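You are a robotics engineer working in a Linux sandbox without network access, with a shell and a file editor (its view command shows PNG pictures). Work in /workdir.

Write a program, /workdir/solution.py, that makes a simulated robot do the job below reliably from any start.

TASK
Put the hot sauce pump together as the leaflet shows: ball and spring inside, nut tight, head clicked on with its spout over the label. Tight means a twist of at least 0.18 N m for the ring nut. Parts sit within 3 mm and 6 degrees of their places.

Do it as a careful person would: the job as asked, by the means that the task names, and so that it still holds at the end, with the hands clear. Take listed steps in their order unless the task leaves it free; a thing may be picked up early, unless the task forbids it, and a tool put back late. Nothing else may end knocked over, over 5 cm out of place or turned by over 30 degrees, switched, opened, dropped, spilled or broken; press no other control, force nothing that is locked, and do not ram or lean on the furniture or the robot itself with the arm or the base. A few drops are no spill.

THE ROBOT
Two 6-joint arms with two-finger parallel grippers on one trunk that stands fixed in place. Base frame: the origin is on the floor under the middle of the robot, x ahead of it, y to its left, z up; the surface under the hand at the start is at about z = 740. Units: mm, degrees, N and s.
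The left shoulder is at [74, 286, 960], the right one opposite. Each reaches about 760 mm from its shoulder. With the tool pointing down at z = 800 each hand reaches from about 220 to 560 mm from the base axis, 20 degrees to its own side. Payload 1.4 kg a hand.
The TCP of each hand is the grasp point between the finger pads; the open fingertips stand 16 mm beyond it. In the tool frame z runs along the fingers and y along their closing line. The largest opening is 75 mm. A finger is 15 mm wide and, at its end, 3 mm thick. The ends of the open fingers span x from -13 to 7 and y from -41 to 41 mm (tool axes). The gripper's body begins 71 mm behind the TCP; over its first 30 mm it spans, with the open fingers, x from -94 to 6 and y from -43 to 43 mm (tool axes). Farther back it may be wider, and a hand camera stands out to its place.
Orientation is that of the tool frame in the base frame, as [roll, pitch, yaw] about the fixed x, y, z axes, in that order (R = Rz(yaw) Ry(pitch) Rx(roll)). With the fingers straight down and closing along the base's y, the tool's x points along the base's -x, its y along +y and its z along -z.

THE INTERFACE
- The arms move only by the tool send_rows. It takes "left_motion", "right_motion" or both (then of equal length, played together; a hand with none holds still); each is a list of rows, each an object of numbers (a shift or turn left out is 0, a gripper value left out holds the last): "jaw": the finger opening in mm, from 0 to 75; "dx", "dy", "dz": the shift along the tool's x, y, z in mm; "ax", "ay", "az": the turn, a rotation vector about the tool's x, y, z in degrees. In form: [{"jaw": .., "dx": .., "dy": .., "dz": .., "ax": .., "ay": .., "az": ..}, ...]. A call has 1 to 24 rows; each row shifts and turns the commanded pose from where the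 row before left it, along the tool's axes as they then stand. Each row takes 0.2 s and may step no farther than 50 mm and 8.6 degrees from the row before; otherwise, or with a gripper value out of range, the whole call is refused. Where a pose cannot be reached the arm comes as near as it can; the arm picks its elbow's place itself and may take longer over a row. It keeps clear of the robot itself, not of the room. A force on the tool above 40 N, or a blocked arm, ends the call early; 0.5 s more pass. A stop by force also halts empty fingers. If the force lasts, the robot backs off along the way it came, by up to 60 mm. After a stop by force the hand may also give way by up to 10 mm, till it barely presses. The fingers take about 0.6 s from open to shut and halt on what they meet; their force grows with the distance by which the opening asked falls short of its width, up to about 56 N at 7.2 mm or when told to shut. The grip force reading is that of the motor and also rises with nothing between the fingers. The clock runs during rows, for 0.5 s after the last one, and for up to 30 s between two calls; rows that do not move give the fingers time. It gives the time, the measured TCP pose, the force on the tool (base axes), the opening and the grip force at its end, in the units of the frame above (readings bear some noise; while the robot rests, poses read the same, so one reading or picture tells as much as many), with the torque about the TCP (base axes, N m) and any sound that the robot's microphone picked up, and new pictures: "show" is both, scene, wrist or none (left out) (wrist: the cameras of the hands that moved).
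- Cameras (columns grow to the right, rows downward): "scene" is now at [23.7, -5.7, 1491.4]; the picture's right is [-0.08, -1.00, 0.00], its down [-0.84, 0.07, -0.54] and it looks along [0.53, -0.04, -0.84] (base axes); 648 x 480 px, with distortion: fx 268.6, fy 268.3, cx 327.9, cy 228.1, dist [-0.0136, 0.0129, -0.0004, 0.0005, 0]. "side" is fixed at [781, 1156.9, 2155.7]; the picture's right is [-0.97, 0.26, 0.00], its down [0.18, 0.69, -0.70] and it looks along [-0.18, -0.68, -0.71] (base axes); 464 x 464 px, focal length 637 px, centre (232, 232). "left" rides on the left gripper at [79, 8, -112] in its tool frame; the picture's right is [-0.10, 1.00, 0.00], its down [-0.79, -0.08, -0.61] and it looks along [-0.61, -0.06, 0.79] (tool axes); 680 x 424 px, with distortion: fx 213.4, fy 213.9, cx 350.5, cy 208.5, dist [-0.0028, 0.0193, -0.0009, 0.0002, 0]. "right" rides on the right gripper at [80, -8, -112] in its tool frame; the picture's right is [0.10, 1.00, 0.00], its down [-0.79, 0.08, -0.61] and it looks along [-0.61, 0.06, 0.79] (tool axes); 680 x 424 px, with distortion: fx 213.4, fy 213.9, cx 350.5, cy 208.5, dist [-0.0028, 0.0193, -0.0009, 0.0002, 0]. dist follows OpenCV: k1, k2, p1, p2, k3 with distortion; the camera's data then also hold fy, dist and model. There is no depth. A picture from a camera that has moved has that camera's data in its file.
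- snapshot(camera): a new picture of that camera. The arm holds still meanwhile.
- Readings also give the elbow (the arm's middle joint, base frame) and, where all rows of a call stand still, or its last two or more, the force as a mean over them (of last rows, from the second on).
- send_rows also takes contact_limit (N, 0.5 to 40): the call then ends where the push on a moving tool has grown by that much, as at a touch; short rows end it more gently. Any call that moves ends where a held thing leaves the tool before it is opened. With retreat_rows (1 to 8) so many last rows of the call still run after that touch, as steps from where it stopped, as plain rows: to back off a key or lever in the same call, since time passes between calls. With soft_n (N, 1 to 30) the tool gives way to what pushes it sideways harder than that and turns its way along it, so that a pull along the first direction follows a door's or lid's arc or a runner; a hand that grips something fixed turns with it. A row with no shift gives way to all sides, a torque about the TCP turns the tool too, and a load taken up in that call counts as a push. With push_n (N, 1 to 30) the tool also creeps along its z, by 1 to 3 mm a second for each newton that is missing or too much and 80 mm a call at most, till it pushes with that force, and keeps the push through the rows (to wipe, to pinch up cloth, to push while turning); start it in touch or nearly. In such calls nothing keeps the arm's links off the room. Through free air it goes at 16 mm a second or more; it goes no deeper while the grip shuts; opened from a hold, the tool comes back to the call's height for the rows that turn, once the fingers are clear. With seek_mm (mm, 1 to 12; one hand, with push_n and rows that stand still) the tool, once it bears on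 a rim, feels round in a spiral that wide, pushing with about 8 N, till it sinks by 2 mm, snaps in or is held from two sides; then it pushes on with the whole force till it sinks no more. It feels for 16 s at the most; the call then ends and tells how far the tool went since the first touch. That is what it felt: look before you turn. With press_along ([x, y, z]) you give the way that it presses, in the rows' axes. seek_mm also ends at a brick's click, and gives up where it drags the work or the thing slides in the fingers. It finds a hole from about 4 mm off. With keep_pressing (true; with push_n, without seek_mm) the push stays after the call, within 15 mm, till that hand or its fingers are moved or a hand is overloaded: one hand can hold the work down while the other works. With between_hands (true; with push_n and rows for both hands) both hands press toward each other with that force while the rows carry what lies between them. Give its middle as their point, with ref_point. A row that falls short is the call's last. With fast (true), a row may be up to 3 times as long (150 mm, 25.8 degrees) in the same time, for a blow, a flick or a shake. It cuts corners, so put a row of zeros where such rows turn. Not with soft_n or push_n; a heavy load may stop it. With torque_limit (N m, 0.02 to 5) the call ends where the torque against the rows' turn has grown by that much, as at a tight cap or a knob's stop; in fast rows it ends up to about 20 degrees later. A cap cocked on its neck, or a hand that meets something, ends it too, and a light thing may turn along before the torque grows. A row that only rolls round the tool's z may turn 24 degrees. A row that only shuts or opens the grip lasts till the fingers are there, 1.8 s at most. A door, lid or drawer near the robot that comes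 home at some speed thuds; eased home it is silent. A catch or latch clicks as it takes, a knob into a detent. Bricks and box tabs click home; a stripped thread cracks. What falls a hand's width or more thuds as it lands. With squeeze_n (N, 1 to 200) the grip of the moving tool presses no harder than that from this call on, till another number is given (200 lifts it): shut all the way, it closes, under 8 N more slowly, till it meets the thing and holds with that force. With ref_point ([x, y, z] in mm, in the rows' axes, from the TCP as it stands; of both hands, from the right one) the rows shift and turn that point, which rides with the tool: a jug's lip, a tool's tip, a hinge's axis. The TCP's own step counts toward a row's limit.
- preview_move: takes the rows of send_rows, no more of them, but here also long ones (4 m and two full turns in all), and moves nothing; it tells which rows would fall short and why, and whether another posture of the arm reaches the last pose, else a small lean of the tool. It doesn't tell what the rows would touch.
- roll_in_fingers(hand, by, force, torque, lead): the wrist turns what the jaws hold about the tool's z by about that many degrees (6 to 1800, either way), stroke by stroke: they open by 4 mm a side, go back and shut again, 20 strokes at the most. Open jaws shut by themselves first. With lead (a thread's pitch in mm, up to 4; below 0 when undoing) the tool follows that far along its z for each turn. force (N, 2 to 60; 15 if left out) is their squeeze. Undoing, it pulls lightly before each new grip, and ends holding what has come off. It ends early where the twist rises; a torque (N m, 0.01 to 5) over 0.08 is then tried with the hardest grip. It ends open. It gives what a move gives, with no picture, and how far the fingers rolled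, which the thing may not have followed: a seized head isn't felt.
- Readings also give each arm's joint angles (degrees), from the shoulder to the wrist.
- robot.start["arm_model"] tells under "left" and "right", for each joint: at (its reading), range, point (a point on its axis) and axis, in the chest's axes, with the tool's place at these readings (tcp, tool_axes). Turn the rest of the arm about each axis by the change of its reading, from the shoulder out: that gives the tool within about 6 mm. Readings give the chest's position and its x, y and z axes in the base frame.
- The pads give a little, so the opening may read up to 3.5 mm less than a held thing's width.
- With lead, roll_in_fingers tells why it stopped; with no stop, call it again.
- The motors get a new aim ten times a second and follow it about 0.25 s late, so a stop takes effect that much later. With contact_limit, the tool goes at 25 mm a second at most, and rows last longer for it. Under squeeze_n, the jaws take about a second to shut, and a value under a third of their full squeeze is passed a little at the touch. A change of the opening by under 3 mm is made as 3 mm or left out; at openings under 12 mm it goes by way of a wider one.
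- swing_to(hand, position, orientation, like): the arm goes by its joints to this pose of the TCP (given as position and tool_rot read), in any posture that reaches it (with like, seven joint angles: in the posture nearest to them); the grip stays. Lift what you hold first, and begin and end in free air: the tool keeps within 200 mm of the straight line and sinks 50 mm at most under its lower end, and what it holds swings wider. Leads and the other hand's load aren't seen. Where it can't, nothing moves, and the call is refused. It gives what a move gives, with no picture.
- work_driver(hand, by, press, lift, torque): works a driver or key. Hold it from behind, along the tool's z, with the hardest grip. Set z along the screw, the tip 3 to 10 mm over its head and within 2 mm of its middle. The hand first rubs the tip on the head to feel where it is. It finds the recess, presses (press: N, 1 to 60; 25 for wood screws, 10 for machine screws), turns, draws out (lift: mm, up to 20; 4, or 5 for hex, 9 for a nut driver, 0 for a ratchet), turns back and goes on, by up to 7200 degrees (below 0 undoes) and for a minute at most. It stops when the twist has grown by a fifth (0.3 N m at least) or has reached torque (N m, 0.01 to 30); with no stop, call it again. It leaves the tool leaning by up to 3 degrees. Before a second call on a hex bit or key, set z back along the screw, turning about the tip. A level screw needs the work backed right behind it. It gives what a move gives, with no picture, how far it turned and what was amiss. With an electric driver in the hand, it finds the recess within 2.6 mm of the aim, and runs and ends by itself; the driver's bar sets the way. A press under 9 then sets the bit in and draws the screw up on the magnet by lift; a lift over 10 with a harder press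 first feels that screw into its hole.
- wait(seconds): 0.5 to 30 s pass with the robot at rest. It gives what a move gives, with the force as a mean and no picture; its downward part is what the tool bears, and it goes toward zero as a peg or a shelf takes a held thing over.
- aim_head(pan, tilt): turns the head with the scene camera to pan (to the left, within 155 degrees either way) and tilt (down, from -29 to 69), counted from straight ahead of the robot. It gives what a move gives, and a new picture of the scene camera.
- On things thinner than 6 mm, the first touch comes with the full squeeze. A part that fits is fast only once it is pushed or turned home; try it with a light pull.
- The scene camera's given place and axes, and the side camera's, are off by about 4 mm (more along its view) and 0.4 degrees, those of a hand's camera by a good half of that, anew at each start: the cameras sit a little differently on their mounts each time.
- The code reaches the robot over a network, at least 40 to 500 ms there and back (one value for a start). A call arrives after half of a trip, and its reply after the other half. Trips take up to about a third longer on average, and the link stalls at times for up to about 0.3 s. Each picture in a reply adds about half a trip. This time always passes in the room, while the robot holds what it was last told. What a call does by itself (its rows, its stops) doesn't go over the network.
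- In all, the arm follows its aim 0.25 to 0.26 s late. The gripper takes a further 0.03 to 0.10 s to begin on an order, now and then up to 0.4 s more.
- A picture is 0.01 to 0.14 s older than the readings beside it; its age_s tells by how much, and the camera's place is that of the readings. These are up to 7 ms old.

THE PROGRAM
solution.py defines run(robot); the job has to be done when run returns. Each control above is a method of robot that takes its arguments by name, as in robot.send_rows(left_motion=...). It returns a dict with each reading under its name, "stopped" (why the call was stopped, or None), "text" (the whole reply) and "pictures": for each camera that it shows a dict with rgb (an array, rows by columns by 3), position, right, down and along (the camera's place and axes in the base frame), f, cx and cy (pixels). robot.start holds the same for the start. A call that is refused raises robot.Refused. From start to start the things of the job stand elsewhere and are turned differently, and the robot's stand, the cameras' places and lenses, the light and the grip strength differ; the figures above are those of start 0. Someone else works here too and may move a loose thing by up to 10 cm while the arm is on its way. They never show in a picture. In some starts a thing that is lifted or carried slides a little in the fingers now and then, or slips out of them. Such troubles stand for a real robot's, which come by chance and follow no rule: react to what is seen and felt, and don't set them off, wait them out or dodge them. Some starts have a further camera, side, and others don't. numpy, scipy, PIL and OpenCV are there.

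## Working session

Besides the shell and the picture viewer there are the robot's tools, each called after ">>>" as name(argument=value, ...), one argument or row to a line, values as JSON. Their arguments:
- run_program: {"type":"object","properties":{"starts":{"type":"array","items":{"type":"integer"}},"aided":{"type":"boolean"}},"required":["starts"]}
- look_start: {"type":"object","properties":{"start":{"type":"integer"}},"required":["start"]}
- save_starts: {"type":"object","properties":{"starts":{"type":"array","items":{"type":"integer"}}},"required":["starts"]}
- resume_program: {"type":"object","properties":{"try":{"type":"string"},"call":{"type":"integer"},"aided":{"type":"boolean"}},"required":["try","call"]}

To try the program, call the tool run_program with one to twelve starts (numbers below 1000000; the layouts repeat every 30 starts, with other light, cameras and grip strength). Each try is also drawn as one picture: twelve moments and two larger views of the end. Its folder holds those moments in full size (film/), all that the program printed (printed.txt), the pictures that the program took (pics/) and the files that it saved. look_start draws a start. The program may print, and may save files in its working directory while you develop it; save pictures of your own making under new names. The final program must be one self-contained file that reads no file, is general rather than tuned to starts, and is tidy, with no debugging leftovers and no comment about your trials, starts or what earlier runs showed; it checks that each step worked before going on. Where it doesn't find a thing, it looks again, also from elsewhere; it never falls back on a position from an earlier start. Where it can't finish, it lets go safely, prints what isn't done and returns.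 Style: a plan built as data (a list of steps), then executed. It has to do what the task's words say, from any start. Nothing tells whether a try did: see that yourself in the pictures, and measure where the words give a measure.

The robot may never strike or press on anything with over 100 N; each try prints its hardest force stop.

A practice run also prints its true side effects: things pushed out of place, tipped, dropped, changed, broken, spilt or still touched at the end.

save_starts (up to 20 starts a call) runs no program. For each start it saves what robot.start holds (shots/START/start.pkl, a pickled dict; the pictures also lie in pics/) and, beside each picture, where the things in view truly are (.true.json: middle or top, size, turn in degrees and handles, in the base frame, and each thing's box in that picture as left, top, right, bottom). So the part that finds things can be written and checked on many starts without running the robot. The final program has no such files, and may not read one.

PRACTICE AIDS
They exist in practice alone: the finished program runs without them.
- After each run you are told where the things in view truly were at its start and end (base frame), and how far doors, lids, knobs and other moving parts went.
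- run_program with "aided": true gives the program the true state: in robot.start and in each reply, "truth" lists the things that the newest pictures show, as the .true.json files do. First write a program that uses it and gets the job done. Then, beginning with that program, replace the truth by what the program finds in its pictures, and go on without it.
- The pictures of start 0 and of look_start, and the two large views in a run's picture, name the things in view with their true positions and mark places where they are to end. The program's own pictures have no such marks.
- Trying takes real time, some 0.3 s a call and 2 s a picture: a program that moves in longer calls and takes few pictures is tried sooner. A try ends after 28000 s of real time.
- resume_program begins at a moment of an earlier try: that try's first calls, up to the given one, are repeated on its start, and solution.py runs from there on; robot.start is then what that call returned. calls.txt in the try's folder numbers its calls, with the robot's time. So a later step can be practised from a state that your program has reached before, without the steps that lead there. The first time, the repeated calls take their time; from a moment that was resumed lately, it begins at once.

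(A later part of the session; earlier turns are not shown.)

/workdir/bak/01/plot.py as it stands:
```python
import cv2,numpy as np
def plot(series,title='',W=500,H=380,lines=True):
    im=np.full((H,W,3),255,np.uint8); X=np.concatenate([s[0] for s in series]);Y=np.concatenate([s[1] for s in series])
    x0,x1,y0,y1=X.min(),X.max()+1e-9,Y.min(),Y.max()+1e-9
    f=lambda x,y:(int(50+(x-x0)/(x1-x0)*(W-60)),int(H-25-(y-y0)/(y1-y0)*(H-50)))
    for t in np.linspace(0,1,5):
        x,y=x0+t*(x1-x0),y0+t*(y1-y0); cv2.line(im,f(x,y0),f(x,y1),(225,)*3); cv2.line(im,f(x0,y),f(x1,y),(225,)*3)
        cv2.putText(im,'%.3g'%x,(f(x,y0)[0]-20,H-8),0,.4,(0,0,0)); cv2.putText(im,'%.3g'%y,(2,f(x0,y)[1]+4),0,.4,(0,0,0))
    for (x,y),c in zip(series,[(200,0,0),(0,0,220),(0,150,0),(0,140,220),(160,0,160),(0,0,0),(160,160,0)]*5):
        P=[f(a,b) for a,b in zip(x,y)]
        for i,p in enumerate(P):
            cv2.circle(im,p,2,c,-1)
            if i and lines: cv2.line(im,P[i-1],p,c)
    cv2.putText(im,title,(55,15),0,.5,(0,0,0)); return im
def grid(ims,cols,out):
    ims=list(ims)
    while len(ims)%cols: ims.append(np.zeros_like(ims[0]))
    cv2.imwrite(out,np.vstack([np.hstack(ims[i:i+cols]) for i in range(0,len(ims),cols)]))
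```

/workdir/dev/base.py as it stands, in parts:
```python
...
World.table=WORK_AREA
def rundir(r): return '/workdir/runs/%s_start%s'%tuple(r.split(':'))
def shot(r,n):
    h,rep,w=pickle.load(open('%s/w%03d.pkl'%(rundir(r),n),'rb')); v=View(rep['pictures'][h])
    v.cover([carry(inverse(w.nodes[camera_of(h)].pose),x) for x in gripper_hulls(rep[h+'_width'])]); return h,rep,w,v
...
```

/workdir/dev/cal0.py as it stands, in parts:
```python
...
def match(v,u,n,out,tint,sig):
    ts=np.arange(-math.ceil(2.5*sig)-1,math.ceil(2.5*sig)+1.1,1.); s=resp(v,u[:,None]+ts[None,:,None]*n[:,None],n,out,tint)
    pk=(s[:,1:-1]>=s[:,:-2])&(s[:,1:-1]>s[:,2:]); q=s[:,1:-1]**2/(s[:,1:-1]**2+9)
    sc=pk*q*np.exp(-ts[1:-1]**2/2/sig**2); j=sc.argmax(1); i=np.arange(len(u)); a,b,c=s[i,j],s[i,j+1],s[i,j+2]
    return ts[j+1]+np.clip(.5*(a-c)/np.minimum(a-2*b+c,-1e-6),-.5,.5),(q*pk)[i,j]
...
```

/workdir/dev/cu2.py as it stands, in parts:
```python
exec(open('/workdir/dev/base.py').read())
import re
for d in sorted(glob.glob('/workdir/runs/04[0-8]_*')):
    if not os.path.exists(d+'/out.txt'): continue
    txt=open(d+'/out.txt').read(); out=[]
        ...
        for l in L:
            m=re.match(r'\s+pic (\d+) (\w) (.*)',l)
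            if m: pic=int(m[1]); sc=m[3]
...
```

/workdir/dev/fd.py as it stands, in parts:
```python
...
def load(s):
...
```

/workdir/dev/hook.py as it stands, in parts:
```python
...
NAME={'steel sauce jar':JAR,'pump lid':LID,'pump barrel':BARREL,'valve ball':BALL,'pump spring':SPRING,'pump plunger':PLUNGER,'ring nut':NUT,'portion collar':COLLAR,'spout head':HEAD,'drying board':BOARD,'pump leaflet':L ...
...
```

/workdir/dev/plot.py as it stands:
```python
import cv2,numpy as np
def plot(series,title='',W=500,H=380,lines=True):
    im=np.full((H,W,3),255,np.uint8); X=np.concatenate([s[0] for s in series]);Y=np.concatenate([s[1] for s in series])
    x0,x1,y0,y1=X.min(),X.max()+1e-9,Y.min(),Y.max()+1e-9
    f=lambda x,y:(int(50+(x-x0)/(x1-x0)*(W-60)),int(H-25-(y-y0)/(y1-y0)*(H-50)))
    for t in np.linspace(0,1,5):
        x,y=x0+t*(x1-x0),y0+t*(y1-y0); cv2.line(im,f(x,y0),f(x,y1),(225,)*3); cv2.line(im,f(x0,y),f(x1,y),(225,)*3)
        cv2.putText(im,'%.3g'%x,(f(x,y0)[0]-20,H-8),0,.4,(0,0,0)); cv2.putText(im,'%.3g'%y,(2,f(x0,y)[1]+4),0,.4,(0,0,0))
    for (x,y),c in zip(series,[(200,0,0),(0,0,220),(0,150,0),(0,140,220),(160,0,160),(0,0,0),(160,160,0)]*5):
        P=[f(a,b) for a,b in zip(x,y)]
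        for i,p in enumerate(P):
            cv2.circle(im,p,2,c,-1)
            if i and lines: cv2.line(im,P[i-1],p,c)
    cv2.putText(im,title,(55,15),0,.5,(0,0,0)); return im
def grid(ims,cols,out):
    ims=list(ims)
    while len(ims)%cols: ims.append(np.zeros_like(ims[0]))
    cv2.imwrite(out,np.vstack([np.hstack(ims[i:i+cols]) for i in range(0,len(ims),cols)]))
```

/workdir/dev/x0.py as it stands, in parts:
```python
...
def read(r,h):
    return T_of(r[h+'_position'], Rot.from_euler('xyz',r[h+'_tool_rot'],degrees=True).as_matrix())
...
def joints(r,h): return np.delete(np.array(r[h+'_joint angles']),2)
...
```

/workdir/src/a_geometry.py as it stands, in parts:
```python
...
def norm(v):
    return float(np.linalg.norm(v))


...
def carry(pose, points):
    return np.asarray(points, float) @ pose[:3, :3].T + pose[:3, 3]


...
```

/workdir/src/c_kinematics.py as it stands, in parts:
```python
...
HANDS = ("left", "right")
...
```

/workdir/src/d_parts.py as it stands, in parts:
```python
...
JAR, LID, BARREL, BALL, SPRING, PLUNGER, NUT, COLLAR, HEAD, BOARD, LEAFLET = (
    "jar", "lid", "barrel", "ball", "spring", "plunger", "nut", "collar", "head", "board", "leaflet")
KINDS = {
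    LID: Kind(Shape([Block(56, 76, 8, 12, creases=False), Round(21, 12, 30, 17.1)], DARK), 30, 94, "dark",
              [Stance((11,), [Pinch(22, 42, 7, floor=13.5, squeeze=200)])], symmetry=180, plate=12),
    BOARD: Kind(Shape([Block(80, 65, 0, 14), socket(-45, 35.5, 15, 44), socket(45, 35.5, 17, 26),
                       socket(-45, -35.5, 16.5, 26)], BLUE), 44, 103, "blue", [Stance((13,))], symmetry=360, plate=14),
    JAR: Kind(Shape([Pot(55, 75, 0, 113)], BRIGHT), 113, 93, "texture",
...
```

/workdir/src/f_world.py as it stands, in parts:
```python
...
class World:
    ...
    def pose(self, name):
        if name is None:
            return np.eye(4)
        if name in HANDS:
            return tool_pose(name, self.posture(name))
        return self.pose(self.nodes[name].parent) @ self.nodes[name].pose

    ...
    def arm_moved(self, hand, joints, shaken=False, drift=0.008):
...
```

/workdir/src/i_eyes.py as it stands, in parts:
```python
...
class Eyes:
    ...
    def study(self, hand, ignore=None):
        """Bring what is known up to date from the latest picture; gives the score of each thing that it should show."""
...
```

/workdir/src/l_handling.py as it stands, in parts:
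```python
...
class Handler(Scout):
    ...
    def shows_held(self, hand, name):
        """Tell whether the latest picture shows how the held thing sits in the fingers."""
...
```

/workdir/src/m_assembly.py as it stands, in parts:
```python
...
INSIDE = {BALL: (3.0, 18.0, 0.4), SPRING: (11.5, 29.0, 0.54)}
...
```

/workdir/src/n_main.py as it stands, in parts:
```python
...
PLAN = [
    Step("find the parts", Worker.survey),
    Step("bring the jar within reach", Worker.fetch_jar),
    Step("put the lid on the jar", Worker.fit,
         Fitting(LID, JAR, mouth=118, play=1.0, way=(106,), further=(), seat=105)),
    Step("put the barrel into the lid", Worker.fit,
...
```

```bash
cd /workdir && cat > dev/seq.py <<'E'
# sequential replay of the first approach of each insertion; error of part-vs-plunger/lid at the last mouth picture
exec(open('/workdir/dev/base.py').read())
import re
def episodes(pats):
    for d in sorted(sum([glob.glob('/workdir/runs/'+p) for p in pats],[])):
        if not os.path.exists(d+'/out.txt') or d.endswith('043_start115'): continue
        txt=open(d+'/out.txt').read()
        for st in PLAN:
            f=st.fitting
            if not f or '===== '+st.what not in txt: continue
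            body=txt.split('===== '+st.what)[1].split('=====')[0]
            if '] fit '+f.part not in body: continue
            body=body.split('] fit '+f.part)[1]
            if 'after pick' not in body: continue
            pics=[]; kind={}
            for l in body.split('after pick')[1].splitlines():
                m=re.match(r'\s+pic (\d+) (\w) (.*)',l)
                if m: pics.append(int(m[1]))
                if 'TROUBLE' in l: pics=[]; break
                if 'brought' in l:
                    hgt=float(l.split()[3]); kind[pics[-1]]=hgt
                    if hgt<f.mouth: pics.pop(); break
                if 'confirm' in l or 'inside' in l: break
            while pics and kind.get(pics[-1])!=f.mouth: pics.pop()
            if pics: yield d,f,pics,kind
class FakeRig:
    def width(s,h): return s.reply[h+'_width']
def replay(d,f,pics,kind,ignored):
    w=None
    for n in pics:
        h,rep,w0=pickle.load(open('%s/w%03d.pkl'%(d,n),'rb'))
        if w is None:
            w=w0; e=Eyes.__new__(Eyes); e.rig=FakeRig(); e.world=w; e.finger_fits=dict.fromkeys(HANDS,9); e.open_view={}; e.ignored=set(ignored); seen=False
        else: w.arm_moved(h,w0.joints[h],True)
        e.rig.reply=rep; e.study(h,f.part if f.part in INSIDE and n in kind else None)
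        if n not in kind and not seen:
            hd=Handler.__new__(Handler); hd.world=w; hd.eyes=e; seen=hd.shows_held(h,f.part)
    T={NAME.get(t['name']):t for t in rep.get('truth') or []}
    ref=JAR if f.part==LID else LID
    if f.part not in T or ref not in T: return None
    mid=lambda n:carry(w.pose(n),KINDS[n].height/2*Z-(42.5*Y if n==HEAD else 0))[:2]
    return (mid(f.part)-mid(ref))-np.subtract(T[f.part]['centre'][:2],T[ref]['centre'][:2]),e.scores
ORDER=[s.fitting.part for s in PLAN if s.fitting]
def base_ignored(part):
    i=ORDER.index(part); return {LEAFLET}|(({JAR}|set(ORDER[:i]))-{LID,BARREL,HEAD} if i else set())
E
cat > dev/seq1.py <<'E'
exec(open('/workdir/dev/seq.py').read())
res={}
for d,f,pics,kind in episodes(['04[03468]_*']):
    if f.part not in (NUT,COLLAR,HEAD): continue
    row=[]
    for name,un in (('base',set()),('rod',{PLUNGER}),('nut',{NUT}),('both',{PLUNGER,NUT}),('jar',{JAR})):
        r=replay(d,f,pics,kind,base_ignored(f.part)-un)
        if r is None: break
        res.setdefault((f.part,name),[]).append(norm(r[0])); row.append('%s %.1f(%s)'%(name,norm(r[0]),' '.join('%.2f'%r[1].get(k,-1) for k in (un or {LID}))))
    if f.part==COLLAR: print(d[-12:],f.part,' '.join(row),flush=True)
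for k,v in sorted(res.items()): print(k,len(v),'median %.2f mean %.2f p90 %.2f max %.1f'%(np.median(v),np.mean(v),np.percentile(v,90),max(v)))
E
time python dev/seq1.py
```

```text
    pic 1 r lid 0.55 nut 0.72 barrel 0.75
    pic 2 r lid 0.62 nut 0.65 barrel 0.79
    pic 3 r lid 0.65 nut 0.61 barrel 0.78
    pic 4 r lid 0.65 nut 0.60 barrel 0.79
    pic 5 r lid 0.65 nut 0.58 barrel 0.78
    pic 6 r lid 0.65 nut 0.62 barrel 0.79
    pic 7 r lid 0.66 nut 0.61 barrel 0.78
    pic 8 r lid 0.55 nut 0.72 barrel 0.75 plunger 0.53
    pic 9 r lid 0.62 nut 0.65 barrel 0.79 plunger 0.46
    pic 10 r lid 0.65 nut 0.61 barrel 0.78 plunger 0.57
    pic 11 r lid 0.65 nut 0.60 barrel 0.79 plunger 0.55
    pic 12 r lid 0.65 nut 0.58 barrel 0.78 plunger 0.56
    pic 13 r lid 0.65 nut 0.62 barrel 0.79 plunger 0.53
    pic 14 r lid 0.66 nut 0.61 barrel 0.78 plunger 0.56
    pic 15 r lid 0.55 nut 0.72 barrel 0.75
    pic 16 r lid 0.62 nut 0.65 barrel 0.79
    pic 17 r lid 0.65 nut 0.61 barrel 0.78
    pic 18 r lid 0.65 nut 0.60 barrel 0.79
    pic 19 r lid 0.65 nut 0.58 barrel 0.78
    pic 20 r lid 0.65 nut 0.62 barrel 0.79
    pic 21 r lid 0.66 nut 0.61 barrel 0.78
    pic 22 r lid 0.55 nut 0.72 barrel 0.75 plunger 0.53
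    pic 23 r lid 0.62 nut 0.65 barrel 0.79 plunger 0.46
    pic 24 r lid 0.65 nut 0.61 barrel 0.78 plunger 0.57
    pic 25 r lid 0.65 nut 0.60 barrel 0.79 plunger 0.55
    pic 26 r lid 0.65 nut 0.58 barrel 0.78 plunger 0.56
    pic 27 r lid 0.65 nut 0.62 barrel 0.79 plunger 0.53
    pic 28 r lid 0.66 nut 0.61 barrel 0.78 plunger 0.56
    pic 29 r lid 0.55 nut 0.72 barrel 0.75
    pic 30 r lid 0.62 nut 0.65 barrel 0.79
    pic 31 r lid 0.65 nut 0.61 barrel 0.78
    pic 32 r lid 0.65 nut 0.60 barrel 0.79
    pic 33 r lid 0.65 nut 0.58 barrel 0.78
    pic 34 r lid 0.65 nut 0.62 barrel 0.79
    pic 35 r lid 0.66 nut 0.61 barrel 0.78
    pic 36 r lid 0.62 collar 0.58
    pic 37 r lid 0.64 collar 0.47
    pic 38 r lid 0.66 collar 0.43
    pic 39 r lid 0.67 collar 0.44
    pic 40 r lid 0.66 collar 0.46
    pic 41 r lid 0.62 collar 0.58 plunger 0.47
    pic 42 r lid 0.64 collar 0.47 plunger 0.47
    pic 43 r lid 0.66 collar 0.43 plunger 0.33
    pic 44 r lid 0.67 collar 0.44 plunger 0.46
    pic 45 r lid 0.66 collar 0.46 plunger 0.41
    pic 46 r lid 0.62 nut 0.23 collar 0.58
    pic 47 r lid 0.64 nut 0.32 collar 0.47
    pic 48 r lid 0.66 nut 0.35 collar 0.43
    pic 49 r lid 0.67 nut 0.32 collar 0.44
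    pic 50 r lid 0.66 nut 0.33 collar 0.46
    pic 51 r lid 0.62 nut 0.23 collar 0.58 plunger 0.47
    pic 52 r lid 0.64 nut 0.32 collar 0.47 plunger 0.47
    pic 53 r lid 0.66 nut 0.35 collar 0.43 plunger 0.33
    pic 54 r lid 0.67 nut 0.33 collar 0.44 plunger 0.46
    pic 55 r lid 0.66 nut 0.33 collar 0.46 plunger 0.41
    pic 56 r lid 0.62 collar 0.58
    pic 57 r lid 0.64 collar 0.47
    pic 58 r lid 0.66 collar 0.43
    pic 59 r lid 0.67 collar 0.44
    pic 60 r lid 0.66 collar 0.46
040_start106 collar base 1.2(0.66) rod 1.1(0.41) nut 1.2(0.33) both 1.1(0.33 0.41) jar 1.2(-1.00)
    pic 61 l lid 0.63 head 0.86
    pic 62 l lid 0.58 head 0.83
    pic 63 l lid 0.59 head 0.79
    pic 64 l lid 0.59 head 0.78
    pic 65 l lid 0.60 head 0.80
    pic 66 l lid 0.59 head 0.79
    pic 67 l lid 0.58 head 0.79
    pic 68 l lid 0.63 head 0.86 plunger 0.51
    pic 69 l lid 0.58 head 0.83 plunger 0.41
    pic 70 l lid 0.59 head 0.79
    pic 71 l lid 0.59 head 0.78
    pic 72 l lid 0.60 head 0.80
    pic 73 l lid 0.59 head 0.78
    pic 74 l lid 0.58 head 0.78
    pic 75 l lid 0.63 nut 0.42 head 0.86
    pic 76 l lid 0.58 nut 0.41 head 0.83
    pic 77 l lid 0.59 nut 0.46 head 0.79
    pic 78 l lid 0.59 nut 0.44 head 0.78
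    pic 79 l lid 0.60 nut 0.45 head 0.81
    pic 80 l lid 0.59 nut 0.45 head 0.79
    pic 81 l lid 0.58 nut 0.45 head 0.79
    pic 82 l lid 0.63 nut 0.42 head 0.86 plunger 0.51
    pic 83 l lid 0.58 nut 0.40 head 0.83 plunger 0.42
    pic 84 l lid 0.59 nut 0.46 head 0.79
    pic 85 l lid 0.59 nut 0.43 head 0.78
    pic 86 l lid 0.60 nut 0.45 head 0.81
    pic 87 l lid 0.59 nut 0.45 head 0.79
    pic 88 l lid 0.58 nut 0.45 head 0.78
    pic 89 l lid 0.63 head 0.86
    pic 90 l lid 0.58 head 0.83
    pic 91 l lid 0.59 head 0.79
    pic 92 l lid 0.59 head 0.78
    pic 93 l lid 0.60 head 0.80
    pic 94 l lid 0.59 head 0.79
    pic 95 l lid 0.58 head 0.79
    pic 96 r lid 0.78 nut 0.78 barrel 0.89
    pic 97 r lid 0.61 board 0.57 nut 0.66 barrel 0.84
    pic 98 r lid 0.62 board 0.59 nut 0.73 barrel 0.79
    pic 99 r lid 0.78 nut 0.78 barrel 0.89 plunger 0.58
    pic 100 r lid 0.61 board 0.57 nut 0.66 barrel 0.84 plunger 0.52
    pic 101 r lid 0.62 board 0.59 nut 0.73 barrel 0.80 plunger 0.62
    pic 102 r lid 0.78 nut 0.78 barrel 0.89
    pic 103 r lid 0.61 board 0.57 nut 0.66 barrel 0.84
    pic 104 r lid 0.62 board 0.59 nut 0.73 barrel 0.79
    pic 105 r lid 0.78 nut 0.78 barrel 0.89 plunger 0.58
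    pic 106 r lid 0.61 board 0.57 nut 0.66 barrel 0.84 plunger 0.52
    pic 107 r lid 0.62 board 0.59 nut 0.73 barrel 0.80 plunger 0.62
    pic 108 r lid 0.78 nut 0.78 barrel 0.89
    pic 109 r lid 0.61 board 0.57 nut 0.66 barrel 0.84
    pic 110 r lid 0.62 board 0.59 nut 0.73 barrel 0.79
    pic 111 l lid 0.80 collar 0.66
    pic 112 l lid 0.89 collar 0.58
    pic 113 l lid 0.88 collar 0.45
    pic 114 l lid 0.88 collar 0.45
    pic 115 l lid 0.87 collar 0.45
    pic 116 l lid 0.88 collar 0.42
    pic 117 l lid 0.86 collar 0.45
    pic 118 l lid 0.80 collar 0.66 plunger 0.62
    pic 119 l lid 0.89 collar 0.58 plunger 0.35
    pic 120 l lid 0.88 collar 0.45 plunger 0.45
    pic 121 l lid 0.88 collar 0.45 plunger 0.45
    pic 122 l lid 0.87 collar 0.45 plunger 0.48
    pic 123 l lid 0.88 collar 0.42 plunger 0.43
    pic 124 l lid 0.86 collar 0.45 plunger 0.38
    pic 125 l lid 0.80 nut 0.35 collar 0.66
    pic 126 l lid 0.89 nut 0.38 collar 0.58
    pic 127 l lid 0.88 nut 0.38 collar 0.45
    pic 128 l lid 0.88 nut 0.39 collar 0.45
    pic 129 l lid 0.87 nut 0.39 collar 0.45
    pic 130 l lid 0.88 nut 0.40 collar 0.43
    pic 131 l lid 0.86 nut 0.37 collar 0.45
    pic 132 l lid 0.80 nut 0.35 collar 0.66 plunger 0.62
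    pic 133 l lid 0.89 nut 0.38 collar 0.58 plunger 0.35
    pic 134 l lid 0.88 nut 0.37 collar 0.45 plunger 0.45
    pic 135 l lid 0.89 nut 0.39 collar 0.45 plunger 0.44
    pic 136 l lid 0.87 nut 0.39 collar 0.45 plunger 0.48
    pic 137 l lid 0.88 nut 0.40 collar 0.43 plunger 0.49
    pic 138 l lid 0.86 nut 0.37 collar 0.45 plunger 0.39
    pic 139 l lid 0.80 collar 0.66
    pic 140 l lid 0.89 collar 0.58
    pic 141 l lid 0.88 collar 0.45
    pic 142 l lid 0.88 collar 0.45
    pic 143 l lid 0.87 collar 0.45
    pic 144 l lid 0.88 collar 0.42
    pic 145 l lid 0.86 collar 0.45
040_start109 collar base 1.5(0.86) rod 1.6(0.38) nut 1.6(0.37) both 1.6(0.37 0.39) jar 1.5(-1.00)
    pic 146 l head 0.89
    pic 147 l lid 0.73 head 0.86
    pic 148 l lid 0.85 head 0.89
    pic 149 l lid 0.82 head 0.88
    pic 150 l lid 0.79 head 0.87
    pic 151 l head 0.89 plunger 0.64
    pic 152 l lid 0.73 head 0.86
    pic 153 l lid 0.85 head 0.89 plunger 0.41
    pic 154 l lid 0.83 head 0.88
    pic 155 l lid 0.79 head 0.87
    pic 156 l nut 0.52 head 0.89
    pic 157 l lid 0.73 nut 0.37 head 0.86
    pic 158 l lid 0.85 nut 0.41 head 0.89
    pic 159 l lid 0.82 nut 0.45 head 0.88
    pic 160 l lid 0.79 nut 0.43 head 0.87
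    pic 161 l nut 0.52 head 0.89 plunger 0.66
    pic 162 l lid 0.72 nut 0.38 head 0.86
    pic 163 l lid 0.85 nut 0.41 head 0.89 plunger 0.42
    pic 164 l lid 0.83 nut 0.45 head 0.88
    pic 165 l lid 0.79 nut 0.43 head 0.87
    pic 166 l head 0.89
    pic 167 l lid 0.73 head 0.86
    pic 168 l lid 0.85 head 0.89
    pic 169 l lid 0.82 head 0.88
    pic 170 l lid 0.79 head 0.87
    pic 171 r lid 0.57 nut 0.67 barrel 0.77
    pic 172 r lid 0.78 nut 0.68 barrel 0.78
    pic 173 r lid 0.77 nut 0.64 barrel 0.77
    pic 174 r lid 0.72 nut 0.65 barrel 0.78
    pic 175 r lid 0.77 nut 0.67 barrel 0.77
    pic 176 r lid 0.73 nut 0.66 barrel 0.78
    pic 177 r lid 0.72 nut 0.67 barrel 0.78
    pic 178 r lid 0.74 nut 0.65 barrel 0.78
    pic 179 r lid 0.74 nut 0.64 barrel 0.79
    pic 180 r lid 0.57 nut 0.67 barrel 0.77 plunger 0.61
    pic 181 r lid 0.79 nut 0.68 barrel 0.78 plunger 0.51
    pic 182 r lid 0.75 nut 0.64 barrel 0.78 plunger 0.60
    pic 183 r lid 0.73 nut 0.65 barrel 0.79 plunger 0.60
    pic 184 r lid 0.77 nut 0.67 barrel 0.79 plunger 0.56
    pic 185 r lid 0.73 nut 0.66 barrel 0.79 plunger 0.55
    pic 186 r lid 0.72 nut 0.67 barrel 0.80 plunger 0.55
    pic 187 r lid 0.74 nut 0.65 barrel 0.79 plunger 0.58
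    pic 188 r lid 0.74 nut 0.64 barrel 0.80 plunger 0.60
    pic 189 r lid 0.57 nut 0.67 barrel 0.77
    pic 190 r lid 0.78 nut 0.68 barrel 0.78
    pic 191 r lid 0.77 nut 0.64 barrel 0.77
    pic 192 r lid 0.72 nut 0.65 barrel 0.78
    pic 193 r lid 0.77 nut 0.67 barrel 0.77
    pic 194 r lid 0.73 nut 0.66 barrel 0.78
    pic 195 r lid 0.72 nut 0.67 barrel 0.78
    pic 196 r lid 0.74 nut 0.65 barrel 0.78
    pic 197 r lid 0.74 nut 0.64 barrel 0.79
    pic 198 r lid 0.57 nut 0.67 barrel 0.77 plunger 0.61
    pic 199 r lid 0.79 nut 0.68 barrel 0.78 plunger 0.51
    pic 200 r lid 0.75 nut 0.64 barrel 0.78 plunger 0.60
    pic 201 r lid 0.73 nut 0.65 barrel 0.79 plunger 0.60
    pic 202 r lid 0.77 nut 0.67 barrel 0.79 plunger 0.56
    pic 203 r lid 0.73 nut 0.66 barrel 0.79 plunger 0.55
    pic 204 r lid 0.72 nut 0.67 barrel 0.80 plunger 0.55
    pic 205 r lid 0.74 nut 0.65 barrel 0.79 plunger 0.58
    pic 206 r lid 0.74 nut 0.64 barrel 0.80 plunger 0.60
    pic 207 r lid 0.57 nut 0.67 barrel 0.77
    pic 208 r lid 0.78 nut 0.68 barrel 0.78
    pic 209 r lid 0.77 nut 0.64 barrel 0.77
    pic 210 r lid 0.72 nut 0.65 barrel 0.78
    pic 211 r lid 0.77 nut 0.67 barrel 0.77
    pic 212 r lid 0.73 nut 0.66 barrel 0.78
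    pic 213 r lid 0.72 nut 0.67 barrel 0.78
    pic 214 r lid 0.74 nut 0.65 barrel 0.78
    pic 215 r lid 0.74 nut 0.64 barrel 0.79
    pic 216 l lid 0.85 collar 0.72
    pic 217 l lid 0.95 collar 0.69
    pic 218 l lid 0.95 collar 0.66
    pic 219 l lid 0.95 collar 0.68
    pic 220 l lid 0.95 collar 0.65
    pic 221 l lid 0.85 collar 0.72 plunger 0.51
    pic 222 l lid 0.95 collar 0.69 plunger 0.39
    pic 223 l lid 0.95 collar 0.66 plunger 0.27
    pic 224 l lid 0.95 collar 0.68 plunger 0.35
    pic 225 l lid 0.95 collar 0.65 plunger 0.49
    pic 226 l lid 0.85 nut 0.43 collar 0.72
    pic 227 l lid 0.95 nut 0.36 collar 0.69
    pic 228 l lid 0.95 nut 0.38 collar 0.66
    pic 229 l lid 0.95 nut 0.38 collar 0.68
    pic 230 l lid 0.95 nut 0.37 collar 0.65
    pic 231 l lid 0.85 nut 0.43 collar 0.72 plunger 0.51
    pic 232 l lid 0.95 nut 0.36 collar 0.69 plunger 0.39
    pic 233 l lid 0.95 nut 0.37 collar 0.66 plunger 0.33
    pic 234 l lid 0.95 nut 0.38 collar 0.68 plunger 0.35
    pic 235 l lid 0.95 nut 0.36 collar 0.65 plunger 0.50
    pic 236 l lid 0.85 collar 0.72
    pic 237 l lid 0.95 collar 0.69
    pic 238 l lid 0.95 collar 0.66
    pic 239 l lid 0.95 collar 0.68
    pic 240 l lid 0.95 collar 0.65
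040_start110 collar base 0.3(0.95) rod 0.3(0.49) nut 0.3(0.37) both 0.4(0.36 0.50) jar 0.3(-1.00)
    pic 241 l lid 0.71 head 0.85
    pic 242 l lid 0.84 head 0.77
    pic 243 l lid 0.85 head 0.68
    pic 244 l lid 0.85 head 0.67
    pic 245 l lid 0.86 head 0.65
    pic 246 l lid 0.85 head 0.67
    pic 247 l lid 0.71 head 0.85 plunger 0.52
    pic 248 l lid 0.84 head 0.77 plunger 0.41
    pic 249 l lid 0.85 head 0.67
    pic 250 l lid 0.85 head 0.67
    pic 251 l lid 0.86 head 0.65
    pic 252 l lid 0.86 head 0.67
    pic 253 l lid 0.71 nut 0.47 head 0.85
    pic 254 l lid 0.84 nut 0.38 head 0.77
    pic 255 l lid 0.85 nut 0.41 head 0.68
    pic 256 l lid 0.85 nut 0.40 head 0.66
    pic 257 l lid 0.86 nut 0.39 head 0.65
    pic 258 l lid 0.85 nut 0.40 head 0.67
    pic 259 l lid 0.71 nut 0.47 head 0.85 plunger 0.52
    pic 260 l lid 0.84 nut 0.38 head 0.77 plunger 0.40
    pic 261 l lid 0.85 nut 0.41 head 0.67
    pic 262 l lid 0.85 nut 0.40 head 0.67
    pic 263 l lid 0.86 nut 0.39 head 0.65
    pic 264 l lid 0.86 nut 0.41 head 0.67
    pic 265 l lid 0.71 head 0.85
    pic 266 l lid 0.84 head 0.77
    pic 267 l lid 0.85 head 0.68
    pic 268 l lid 0.85 head 0.67
    pic 269 l lid 0.86 head 0.65
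    pic 270 l lid 0.85 head 0.67
    pic 271 r lid 0.69 board 0.69 nut 0.75 barrel 0.81
    pic 272 r lid 0.64 board 0.65 nut 0.71 barrel 0.85
    pic 273 r lid 0.65 board 0.65 nut 0.66 barrel 0.78
    pic 274 r lid 0.65 board 0.69 nut 0.69 barrel 0.77
    pic 275 r lid 0.66 board 0.66 nut 0.68 barrel 0.78
    pic 276 r lid 0.69 board 0.69 nut 0.75 barrel 0.81 plunger 0.59
    pic 277 r lid 0.65 board 0.65 nut 0.71 barrel 0.85 plunger 0.50
    pic 278 r lid 0.65 board 0.65 nut 0.66 barrel 0.78 plunger 0.61
    pic 279 r lid 0.65 board 0.69 nut 0.69 barrel 0.79 plunger 0.66
    pic 280 r lid 0.65 board 0.66 nut 0.68 barrel 0.77 plunger 0.56
    pic 281 r lid 0.69 board 0.69 nut 0.75 barrel 0.81
    pic 282 r lid 0.64 board 0.65 nut 0.71 barrel 0.85
    pic 283 r lid 0.65 board 0.65 nut 0.66 barrel 0.78
    pic 284 r lid 0.65 board 0.69 nut 0.69 barrel 0.77
    pic 285 r lid 0.66 board 0.66 nut 0.68 barrel 0.78
    pic 286 r lid 0.69 board 0.69 nut 0.75 barrel 0.81 plunger 0.59
    pic 287 r lid 0.65 board 0.65 nut 0.71 barrel 0.85 plunger 0.50
    pic 288 r lid 0.65 board 0.65 nut 0.66 barrel 0.78 plunger 0.61
    pic 289 r lid 0.65 board 0.69 nut 0.69 barrel 0.79 plunger 0.66
    pic 290 r lid 0.65 board 0.66 nut 0.68 barrel 0.77 plunger 0.56
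    pic 291 r lid 0.69 board 0.69 nut 0.75 barrel 0.81
    pic 292 r lid 0.64 board 0.65 nut 0.71 barrel 0.85
    pic 293 r lid 0.65 board 0.65 nut 0.66 barrel 0.78
    pic 294 r lid 0.65 board 0.69 nut 0.69 barrel 0.77
    pic 295 r lid 0.66 board 0.66 nut 0.68 barrel 0.78
    pic 296 l lid 0.80 collar 0.63
    pic 297 l lid 0.64 collar 0.59
    pic 298 l lid 0.63 collar 0.56
    pic 299 l lid 0.67 collar 0.58
    pic 300 l lid 0.66 collar 0.58
    pic 301 l lid 0.65 collar 0.56
    pic 302 l lid 0.80 collar 0.63 plunger 0.48
    pic 303 l lid 0.64 collar 0.59 plunger 0.37
    pic 304 l lid 0.64 collar 0.56 plunger 0.27
    pic 305 l lid 0.68 collar 0.58 plunger 0.25
    pic 306 l lid 0.66 collar 0.58 plunger 0.27
    pic 307 l lid 0.65 collar 0.56 plunger 0.42
    pic 308 l lid 0.80 nut 0.45 collar 0.63
    pic 309 l lid 0.62 nut 0.38 collar 0.59
    pic 310 l lid 0.64 nut 0.36 collar 0.56
    pic 311 l lid 0.68 nut 0.35 collar 0.58
    pic 312 l lid 0.66 nut 0.39 collar 0.58
    pic 313 l lid 0.66 nut 0.37 collar 0.56
    pic 314 l lid 0.80 nut 0.45 collar 0.63 plunger 0.50
    pic 315 l lid 0.61 nut 0.38 collar 0.59 plunger 0.40
    pic 316 l lid 0.63 nut 0.36 collar 0.56 plunger 0.41
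    pic 317 l lid 0.67 nut 0.36 collar 0.58 plunger 0.32
    pic 318 l lid 0.66 nut 0.40 collar 0.58 plunger 0.25
    pic 319 l lid 0.66 nut 0.38 collar 0.56 plunger 0.36
    pic 320 l lid 0.80 collar 0.63
    pic 321 l lid 0.64 collar 0.59
    pic 322 l lid 0.63 collar 0.56
    pic 323 l lid 0.67 collar 0.58
    pic 324 l lid 0.66 collar 0.58
    pic 325 l lid 0.65 collar 0.56
040_start111 collar base 2.5(0.65) rod 2.3(0.42) nut 2.5(0.37) both 2.4(0.38 0.36) jar 2.5(-1.00)
< truncated lines 330-1616 >
...  pic 1556 r lid 0.67 nut 0.75 barrel 0.78 plunger 0.67
    pic 1557 r lid 0.76 nut 0.83 barrel 0.83
    pic 1558 r lid 0.70 nut 0.73 barrel 0.82
    pic 1559 r lid 0.70 nut 0.75 barrel 0.80
    pic 1560 r lid 0.67 nut 0.75 barrel 0.78
      shifted lid 0.00->0.79 [ 2.07  2.98 -2.18 -0.7   0.44 -2.46]
    pic 1561 r lid 0.79 collar 0.66
    pic 1562 r lid 0.84 collar 0.66
    pic 1563 r lid 0.93 collar 0.63
    pic 1564 r lid 0.93 collar 0.63
    pic 1565 r lid 0.93 collar 0.63
    pic 1566 r lid 0.93 collar 0.64
      shifted lid 0.00->0.79 [ 2.07  2.98 -2.18 -0.7   0.44 -2.46]
    pic 1567 r lid 0.79 collar 0.66 plunger 0.56
    pic 1568 r lid 0.88 collar 0.66 plunger 0.66
    pic 1569 r lid 0.93 collar 0.63 plunger 0.48
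    pic 1570 r lid 0.93 collar 0.63 plunger 0.64
    pic 1571 r lid 0.93 collar 0.63 plunger 0.52
    pic 1572 r lid 0.93 collar 0.64 plunger 0.59
      shifted lid 0.00->0.79 [ 2.07  2.98 -2.18 -0.7   0.44 -2.46]
    pic 1573 r lid 0.79 nut 0.43 collar 0.65
    pic 1574 r lid 0.88 nut 0.43 collar 0.66
    pic 1575 r lid 0.93 nut 0.42 collar 0.63
    pic 1576 r lid 0.93 nut 0.42 collar 0.63
    pic 1577 r lid 0.93 nut 0.42 collar 0.63
    pic 1578 r lid 0.93 nut 0.42 collar 0.64
      shifted lid 0.00->0.79 [ 2.07  2.98 -2.18 -0.7   0.44 -2.46]
    pic 1579 r lid 0.79 nut 0.43 collar 0.65 plunger 0.58
    pic 1580 r lid 0.88 nut 0.44 collar 0.66 plunger 0.66
    pic 1581 r lid 0.93 nut 0.42 collar 0.63 plunger 0.50
    pic 1582 r lid 0.93 nut 0.42 collar 0.63 plunger 0.65
    pic 1583 r lid 0.93 nut 0.43 collar 0.63 plunger 0.51
    pic 1584 r lid 0.93 nut 0.42 collar 0.64 plunger 0.60
      shifted lid 0.00->0.79 [ 2.07  2.98 -2.18 -0.7   0.44 -2.46]
    pic 1585 r lid 0.79 collar 0.66
    pic 1586 r lid 0.84 collar 0.66
    pic 1587 r lid 0.93 collar 0.63
    pic 1588 r lid 0.93 collar 0.63
    pic 1589 r lid 0.93 collar 0.63
    pic 1590 r lid 0.93 collar 0.64
048_start158 collar base 1.7(0.93) rod 1.6(0.59) nut 1.9(0.42) both 1.9(0.42 0.60) jar 1.7(-1.00)
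    pic 1591 l lid 0.92 head 0.79
    pic 1592 l lid 0.81 head 0.91
    pic 1593 l lid 0.77 head 0.89
    pic 1594 l lid 0.84 head 0.89
    pic 1595 l lid 0.92 head 0.79 plunger 0.69
    pic 1596 l lid 0.81 head 0.91 plunger 0.47
    pic 1597 l lid 0.77 head 0.89
    pic 1598 l lid 0.84 head 0.89
    pic 1599 l lid 0.92 nut 0.52 head 0.79
    pic 1600 l lid 0.81 nut 0.41 head 0.91
    pic 1601 l lid 0.77 nut 0.47 head 0.89
    pic 1602 l lid 0.84 nut 0.46 head 0.89
    pic 1603 l lid 0.92 nut 0.52 head 0.79 plunger 0.68
    pic 1604 l lid 0.81 nut 0.41 head 0.91 plunger 0.51
    pic 1605 l lid 0.77 nut 0.47 head 0.89
    pic 1606 l lid 0.84 nut 0.45 head 0.89
    pic 1607 l lid 0.92 head 0.79
    pic 1608 l lid 0.81 head 0.91
    pic 1609 l lid 0.77 head 0.89
    pic 1610 l lid 0.84 head 0.89
    pic 1611 r lid 0.76 nut 0.70 barrel 0.80
    pic 1612 r lid 0.76 nut 0.66 barrel 0.81
    pic 1613 r lid 0.76 nut 0.66 barrel 0.80
    pic 1614 r lid 0.77 nut 0.66 barrel 0.80
    pic 1615 r lid 0.76 nut 0.70 barrel 0.80 plunger 0.52
    pic 1616 r lid 0.77 nut 0.66 barrel 0.81 plunger 0.55
    pic 1617 r lid 0.76 nut 0.66 barrel 0.80 plunger 0.49
    pic 1618 r lid 0.77 nut 0.66 barrel 0.80 plunger 0.54
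    pic 1619 r lid 0.76 nut 0.70 barrel 0.80
    pic 1620 r lid 0.76 nut 0.66 barrel 0.81
    pic 1621 r lid 0.76 nut 0.66 barrel 0.80
    pic 1622 r lid 0.77 nut 0.66 barrel 0.80
    pic 1623 r lid 0.76 nut 0.70 barrel 0.80 plunger 0.52
    pic 1624 r lid 0.77 nut 0.66 barrel 0.81 plunger 0.55
    pic 1625 r lid 0.76 nut 0.66 barrel 0.80 plunger 0.49
    pic 1626 r lid 0.77 nut 0.66 barrel 0.80 plunger 0.54
    pic 1627 r lid 0.76 nut 0.70 barrel 0.80
    pic 1628 r lid 0.76 nut 0.66 barrel 0.81
    pic 1629 r lid 0.76 nut 0.66 barrel 0.80
    pic 1630 r lid 0.77 nut 0.66 barrel 0.80
    pic 1631 r lid 0.82 collar 0.64
    pic 1632 r lid 0.92 collar 0.62
    pic 1633 r lid 0.94 collar 0.61
    pic 1634 r lid 0.96 collar 0.62
    pic 1635 r lid 0.95 collar 0.62
    pic 1636 r lid 0.82 collar 0.64 plunger 0.53
    pic 1637 r lid 0.93 collar 0.62 plunger 0.44
    pic 1638 r lid 0.95 collar 0.61 plunger 0.55
    pic 1639 r lid 0.96 collar 0.62 plunger 0.62
    pic 1640 r lid 0.95 collar 0.62 plunger 0.62
    pic 1641 r lid 0.82 nut 0.27 collar 0.64
    pic 1642 r lid 0.92 nut 0.30 collar 0.62
    pic 1643 r lid 0.94 nut 0.33 collar 0.61
    pic 1644 r lid 0.96 nut 0.32 collar 0.62
    pic 1645 r lid 0.95 nut 0.28 collar 0.62
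    pic 1646 r lid 0.82 nut 0.27 collar 0.64 plunger 0.53
    pic 1647 r lid 0.93 nut 0.31 collar 0.62 plunger 0.44
    pic 1648 r lid 0.95 nut 0.33 collar 0.61 plunger 0.55
    pic 1649 r lid 0.96 nut 0.34 collar 0.62 plunger 0.62
    pic 1650 r lid 0.95 nut 0.30 collar 0.62 plunger 0.62
    pic 1651 r lid 0.82 collar 0.64
    pic 1652 r lid 0.92 collar 0.62
    pic 1653 r lid 0.94 collar 0.61
    pic 1654 r lid 0.96 collar 0.62
    pic 1655 r lid 0.95 collar 0.62
048_start159 collar base 1.3(0.95) rod 1.5(0.62) nut 1.3(0.28) both 1.5(0.30 0.62) jar 1.3(-1.00)
    pic 1656 l lid 0.60 head 0.70
    pic 1657 l lid 0.97 head 0.65
    pic 1658 l lid 0.97 head 0.67
    pic 1659 l lid 0.96 head 0.65
    pic 1660 l lid 0.96 head 0.66
    pic 1661 l lid 0.60 head 0.70
    pic 1662 l lid 0.97 head 0.65
    pic 1663 l lid 0.97 head 0.67
    pic 1664 l lid 0.96 head 0.65
    pic 1665 l lid 0.96 head 0.66
    pic 1666 l lid 0.60 nut 0.22 head 0.70
    pic 1667 l lid 0.97 nut 0.34 head 0.65
    pic 1668 l lid 0.97 nut 0.20 head 0.67
    pic 1669 l lid 0.96 nut 0.29 head 0.65
    pic 1670 l lid 0.96 nut 0.26 head 0.66
    pic 1671 l lid 0.60 nut 0.22 head 0.70
    pic 1672 l lid 0.97 nut 0.34 head 0.65
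    pic 1673 l lid 0.97 nut 0.20 head 0.67
    pic 1674 l lid 0.96 nut 0.29 head 0.65
    pic 1675 l lid 0.96 nut 0.26 head 0.66
    pic 1676 l lid 0.60 head 0.70
    pic 1677 l lid 0.97 head 0.65
    pic 1678 l lid 0.97 head 0.67
    pic 1679 l lid 0.96 head 0.65
    pic 1680 l lid 0.96 head 0.66
    pic 1681 r lid 0.74 nut 0.69 barrel 0.85
    pic 1682 r lid 0.62 nut 0.60 barrel 0.84
    pic 1683 r lid 0.61 nut 0.62 barrel 0.78
    pic 1684 r lid 0.62 nut 0.64 barrel 0.81
    pic 1685 r lid 0.74 nut 0.69 barrel 0.85 plunger 0.54
    pic 1686 r lid 0.62 nut 0.60 barrel 0.84 plunger 0.40
    pic 1687 r lid 0.61 nut 0.62 barrel 0.78 plunger 0.54
    pic 1688 r lid 0.62 nut 0.64 barrel 0.81 plunger 0.54
    pic 1689 r lid 0.74 nut 0.69 barrel 0.85
    pic 1690 r lid 0.62 nut 0.60 barrel 0.84
    pic 1691 r lid 0.61 nut 0.62 barrel 0.78
    pic 1692 r lid 0.62 nut 0.64 barrel 0.81
    pic 1693 r lid 0.74 nut 0.69 barrel 0.85 plunger 0.54
    pic 1694 r lid 0.62 nut 0.60 barrel 0.84 plunger 0.40
    pic 1695 r lid 0.61 nut 0.62 barrel 0.78 plunger 0.54
    pic 1696 r lid 0.62 nut 0.64 barrel 0.81 plunger 0.54
    pic 1697 r lid 0.74 nut 0.69 barrel 0.85
    pic 1698 r lid 0.62 nut 0.60 barrel 0.84
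    pic 1699 r lid 0.61 nut 0.62 barrel 0.78
    pic 1700 r lid 0.62 nut 0.64 barrel 0.81
    pic 1701 r lid 0.72 collar 0.47
    pic 1702 r lid 0.61 collar 0.52
    pic 1703 r lid 0.48 collar 0.41
    pic 1704 r lid 0.48 collar 0.43
    pic 1705 r lid 0.51 collar 0.41
    pic 1706 r lid 0.56 collar 0.44
    pic 1707 r lid 0.56 collar 0.45
    pic 1708 r lid 0.58 collar 0.42
    pic 1709 r lid 0.56 collar 0.43
    pic 1710 r lid 0.72 collar 0.47 plunger 0.41
    pic 1711 r lid 0.55 collar 0.52 plunger 0.41
    pic 1712 r lid 0.60 collar 0.41 plunger 0.50
    pic 1713 r lid 0.56 collar 0.44 plunger 0.46
    pic 1714 r lid 0.56 collar 0.42 plunger 0.39
    pic 1715 r lid 0.57 collar 0.44 plunger 0.48
    pic 1716 r lid 0.57 collar 0.45 plunger 0.29
    pic 1717 r lid 0.55 collar 0.42 plunger 0.32
    pic 1718 r lid 0.57 collar 0.43 plunger 0.31
    pic 1719 r lid 0.72 nut 0.34 collar 0.47
    pic 1720 r lid 0.61 nut 0.30 collar 0.52
    pic 1721 r lid 0.48 nut 0.06 collar 0.41
    pic 1722 r lid 0.48 nut 0.08 collar 0.43
    pic 1723 r lid 0.51 nut 0.05 collar 0.41
    pic 1724 r lid 0.56 nut 0.04 collar 0.44
    pic 1725 r lid 0.56 nut 0.05 collar 0.45
    pic 1726 r lid 0.58 nut 0.05 collar 0.42
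    pic 1727 r lid 0.56 nut 0.05 collar 0.43
    pic 1728 r lid 0.72 nut 0.34 collar 0.47 plunger 0.41
    pic 1729 r lid 0.55 nut 0.34 collar 0.52 plunger 0.41
    pic 1730 r lid 0.60 nut 0.33 collar 0.41 plunger 0.50
    pic 1731 r lid 0.56 nut 0.34 collar 0.44 plunger 0.46
    pic 1732 r lid 0.56 nut 0.30 collar 0.42 plunger 0.39
    pic 1733 r lid 0.57 nut 0.32 collar 0.44 plunger 0.48
    pic 1734 r lid 0.57 nut 0.36 collar 0.45 plunger 0.34
    pic 1735 r lid 0.58 nut 0.33 collar 0.42 plunger 0.36
    pic 1736 r lid 0.58 nut 0.35 collar 0.43 plunger 0.34
    pic 1737 r lid 0.72 collar 0.47
    pic 1738 r lid 0.61 collar 0.52
    pic 1739 r lid 0.48 collar 0.41
    pic 1740 r lid 0.48 collar 0.43
    pic 1741 r lid 0.51 collar 0.41
    pic 1742 r lid 0.56 collar 0.44
    pic 1743 r lid 0.56 collar 0.45
    pic 1744 r lid 0.58 collar 0.42
    pic 1745 r lid 0.56 collar 0.43
048_start161 collar base 12.7(0.56) rod 3.6(0.31) nut 12.7(0.05) both 3.4(0.35 0.34) jar 12.7(-1.00)
    pic 1746 l lid 0.69 head 0.77
    pic 1747 l lid 0.85 head 0.77
    pic 1748 l lid 0.84 head 0.80
    pic 1749 l lid 0.84 head 0.79
    pic 1750 l lid 0.84 head 0.79
    pic 1751 l lid 0.86 head 0.78
    pic 1752 l lid 0.86 head 0.79
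    pic 1753 l lid 0.69 head 0.77 plunger 0.58
    pic 1754 l lid 0.85 head 0.77 plunger 0.56
    pic 1755 l lid 0.84 head 0.80
    pic 1756 l lid 0.84 head 0.79
    pic 1757 l lid 0.84 head 0.79
    pic 1758 l lid 0.86 head 0.78
    pic 1759 l lid 0.86 head 0.79
    pic 1760 l lid 0.69 nut 0.53 head 0.77
    pic 1761 l lid 0.84 nut 0.41 head 0.77
    pic 1762 l lid 0.84 nut 0.41 head 0.80
    pic 1763 l lid 0.84 nut 0.46 head 0.79
    pic 1764 l lid 0.84 nut 0.45 head 0.79
    pic 1765 l lid 0.86 nut 0.45 head 0.78
    pic 1766 l lid 0.86 nut 0.43 head 0.79
    pic 1767 l lid 0.69 nut 0.53 head 0.77 plunger 0.57
    pic 1768 l lid 0.82 nut 0.41 head 0.77 plunger 0.55
    pic 1769 l lid 0.84 nut 0.41 head 0.80
    pic 1770 l lid 0.84 nut 0.45 head 0.79
    pic 1771 l lid 0.84 nut 0.44 head 0.79
    pic 1772 l lid 0.86 nut 0.46 head 0.78
    pic 1773 l lid 0.86 nut 0.43 head 0.79
    pic 1774 l lid 0.69 head 0.77
    pic 1775 l lid 0.85 head 0.77
    pic 1776 l lid 0.84 head 0.80
    pic 1777 l lid 0.84 head 0.79
    pic 1778 l lid 0.84 head 0.79
    pic 1779 l lid 0.86 head 0.78
    pic 1780 l lid 0.86 head 0.79
    pic 1781 r lid 0.81 board 0.63 nut 0.79 barrel 0.87
    pic 1782 r lid 0.67 board 0.60 nut 0.70 barrel 0.85
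    pic 1783 r lid 0.68 board 0.56 nut 0.73 barrel 0.79
    pic 1784 r lid 0.67 board 0.59 nut 0.73 barrel 0.80
    pic 1785 r lid 0.81 board 0.63 nut 0.79 barrel 0.87 plunger 0.48
    pic 1786 r lid 0.67 board 0.60 nut 0.70 barrel 0.85 plunger 0.53
    pic 1787 r lid 0.68 board 0.56 nut 0.73 barrel 0.79 plunger 0.60
    pic 1788 r lid 0.67 board 0.59 nut 0.73 barrel 0.79 plunger 0.60
    pic 1789 r lid 0.81 board 0.63 nut 0.79 barrel 0.87
    pic 1790 r lid 0.67 board 0.60 nut 0.70 barrel 0.85
    pic 1791 r lid 0.68 board 0.56 nut 0.73 barrel 0.79
    pic 1792 r lid 0.67 board 0.59 nut 0.73 barrel 0.80
    pic 1793 r lid 0.81 board 0.63 nut 0.79 barrel 0.87 plunger 0.48
    pic 1794 r lid 0.67 board 0.60 nut 0.70 barrel 0.85 plunger 0.53
    pic 1795 r lid 0.68 board 0.56 nut 0.73 barrel 0.79 plunger 0.60
    pic 1796 r lid 0.67 board 0.59 nut 0.73 barrel 0.79 plunger 0.60
    pic 1797 r lid 0.81 board 0.63 nut 0.79 barrel 0.87
    pic 1798 r lid 0.67 board 0.60 nut 0.70 barrel 0.85
    pic 1799 r lid 0.68 board 0.56 nut 0.73 barrel 0.79
    pic 1800 r lid 0.67 board 0.59 nut 0.73 barrel 0.80
    pic 1801 l lid 0.70 collar 0.62
    pic 1802 l lid 0.79 collar 0.56
    pic 1803 l lid 0.82 board 0.75 collar 0.58
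    pic 1804 l lid 0.86 board 0.78 collar 0.56
    pic 1805 l lid 0.85 board 0.78 collar 0.58
    pic 1806 l lid 0.70 collar 0.62 plunger 0.57
    pic 1807 l lid 0.79 collar 0.56 plunger 0.50
    pic 1808 l lid 0.82 board 0.75 collar 0.58 plunger 0.53
    pic 1809 l lid 0.86 board 0.78 collar 0.56 plunger 0.50
    pic 1810 l lid 0.85 board 0.77 collar 0.58 plunger 0.49
    pic 1811 l lid 0.70 nut 0.41 collar 0.62
    pic 1812 l lid 0.79 nut 0.34 collar 0.56
    pic 1813 l lid 0.82 board 0.75 nut 0.34 collar 0.57
    pic 1814 l lid 0.86 nut 0.34 collar 0.56
    pic 1815 l lid 0.85 board 0.77 nut 0.37 collar 0.58
    pic 1816 l lid 0.70 nut 0.41 collar 0.62 plunger 0.56
    pic 1817 l lid 0.79 nut 0.34 collar 0.56 plunger 0.50
    pic 1818 l lid 0.82 board 0.75 nut 0.33 collar 0.58 plunger 0.54
    pic 1819 l lid 0.86 board 0.78 nut 0.33 collar 0.56 plunger 0.51
    pic 1820 l lid 0.85 board 0.77 nut 0.37 collar 0.58 plunger 0.49
    pic 1821 l lid 0.70 collar 0.62
    pic 1822 l lid 0.79 collar 0.56
    pic 1823 l lid 0.82 board 0.75 collar 0.58
    pic 1824 l lid 0.86 board 0.78 collar 0.56
    pic 1825 l lid 0.85 board 0.78 collar 0.58
048_start162 collar base 0.1(0.85) rod 0.1(0.49) nut 0.1(0.37) both 0.1(0.37 0.49) jar 0.1(-1.00)
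    pic 1826 l lid 0.82 head 0.85
    pic 1827 l lid 0.86 head 0.83
    pic 1828 l lid 0.91 head 0.83
    pic 1829 l lid 0.88 head 0.84
    pic 1830 l lid 0.89 head 0.84
    pic 1831 l lid 0.82 head 0.85 plunger 0.54
    pic 1832 l lid 0.86 head 0.83 plunger 0.53
    pic 1833 l lid 0.91 head 0.83
    pic 1834 l lid 0.88 head 0.84
    pic 1835 l lid 0.90 head 0.84
    pic 1836 l lid 0.82 nut 0.45 head 0.85
    pic 1837 l lid 0.86 nut 0.39 head 0.83
    pic 1838 l lid 0.91 nut 0.44 head 0.83
    pic 1839 l lid 0.88 nut 0.43 head 0.84
    pic 1840 l lid 0.90 nut 0.39 head 0.84
    pic 1841 l lid 0.82 nut 0.45 head 0.85 plunger 0.54
    pic 1842 l lid 0.86 nut 0.39 head 0.83 plunger 0.53
    pic 1843 l lid 0.91 nut 0.45 head 0.83
    pic 1844 l lid 0.88 nut 0.43 head 0.83
    pic 1845 l lid 0.90 nut 0.39 head 0.84
    pic 1846 l lid 0.82 head 0.85
    pic 1847 l lid 0.86 head 0.83
    pic 1848 l lid 0.91 head 0.83
    pic 1849 l lid 0.88 head 0.84
    pic 1850 l lid 0.89 head 0.84
('collar', 'base') 28 median 0.94 mean 1.43 p90 1.70 max 12.7
('collar', 'both') 28 median 0.82 mean 1.05 p90 1.68 max 3.4
('collar', 'jar') 28 median 0.94 mean 1.43 p90 1.70 max 12.7
('collar', 'nut') 28 median 0.92 mean 1.42 p90 1.75 max 12.7
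('collar', 'rod') 28 median 0.84 mean 1.06 p90 1.58 max 3.6
('head', 'base') 24 median 1.69 mean 2.00 p90 3.06 max 5.2
('head', 'both') 24 median 1.79 mean 1.96 p90 2.83 max 5.2
('head', 'jar') 24 median 1.69 mean 2.00 p90 3.06 max 5.2
('head', 'nut') 24 median 1.79 mean 1.96 p90 2.88 max 5.2
('head', 'rod') 24 median 1.67 mean 1.99 p90 3.03 max 5.2
('nut', 'base') 27 median 0.81 mean 0.93 p90 1.47 max 3.5
('nut', 'both') 27 median 0.78 mean 0.91 p90 1.48 max 3.3
('nut', 'jar') 27 median 0.81 mean 0.93 p90 1.47 max 3.5
('nut', 'nut') 27 median 0.81 mean 0.93 p90 1.47 max 3.5
('nut', 'rod') 27 median 0.78 mean 0.91 p90 1.48 max 3.3
real	7m18.487s
user	11m51.195s
sys	0m6.472s
```

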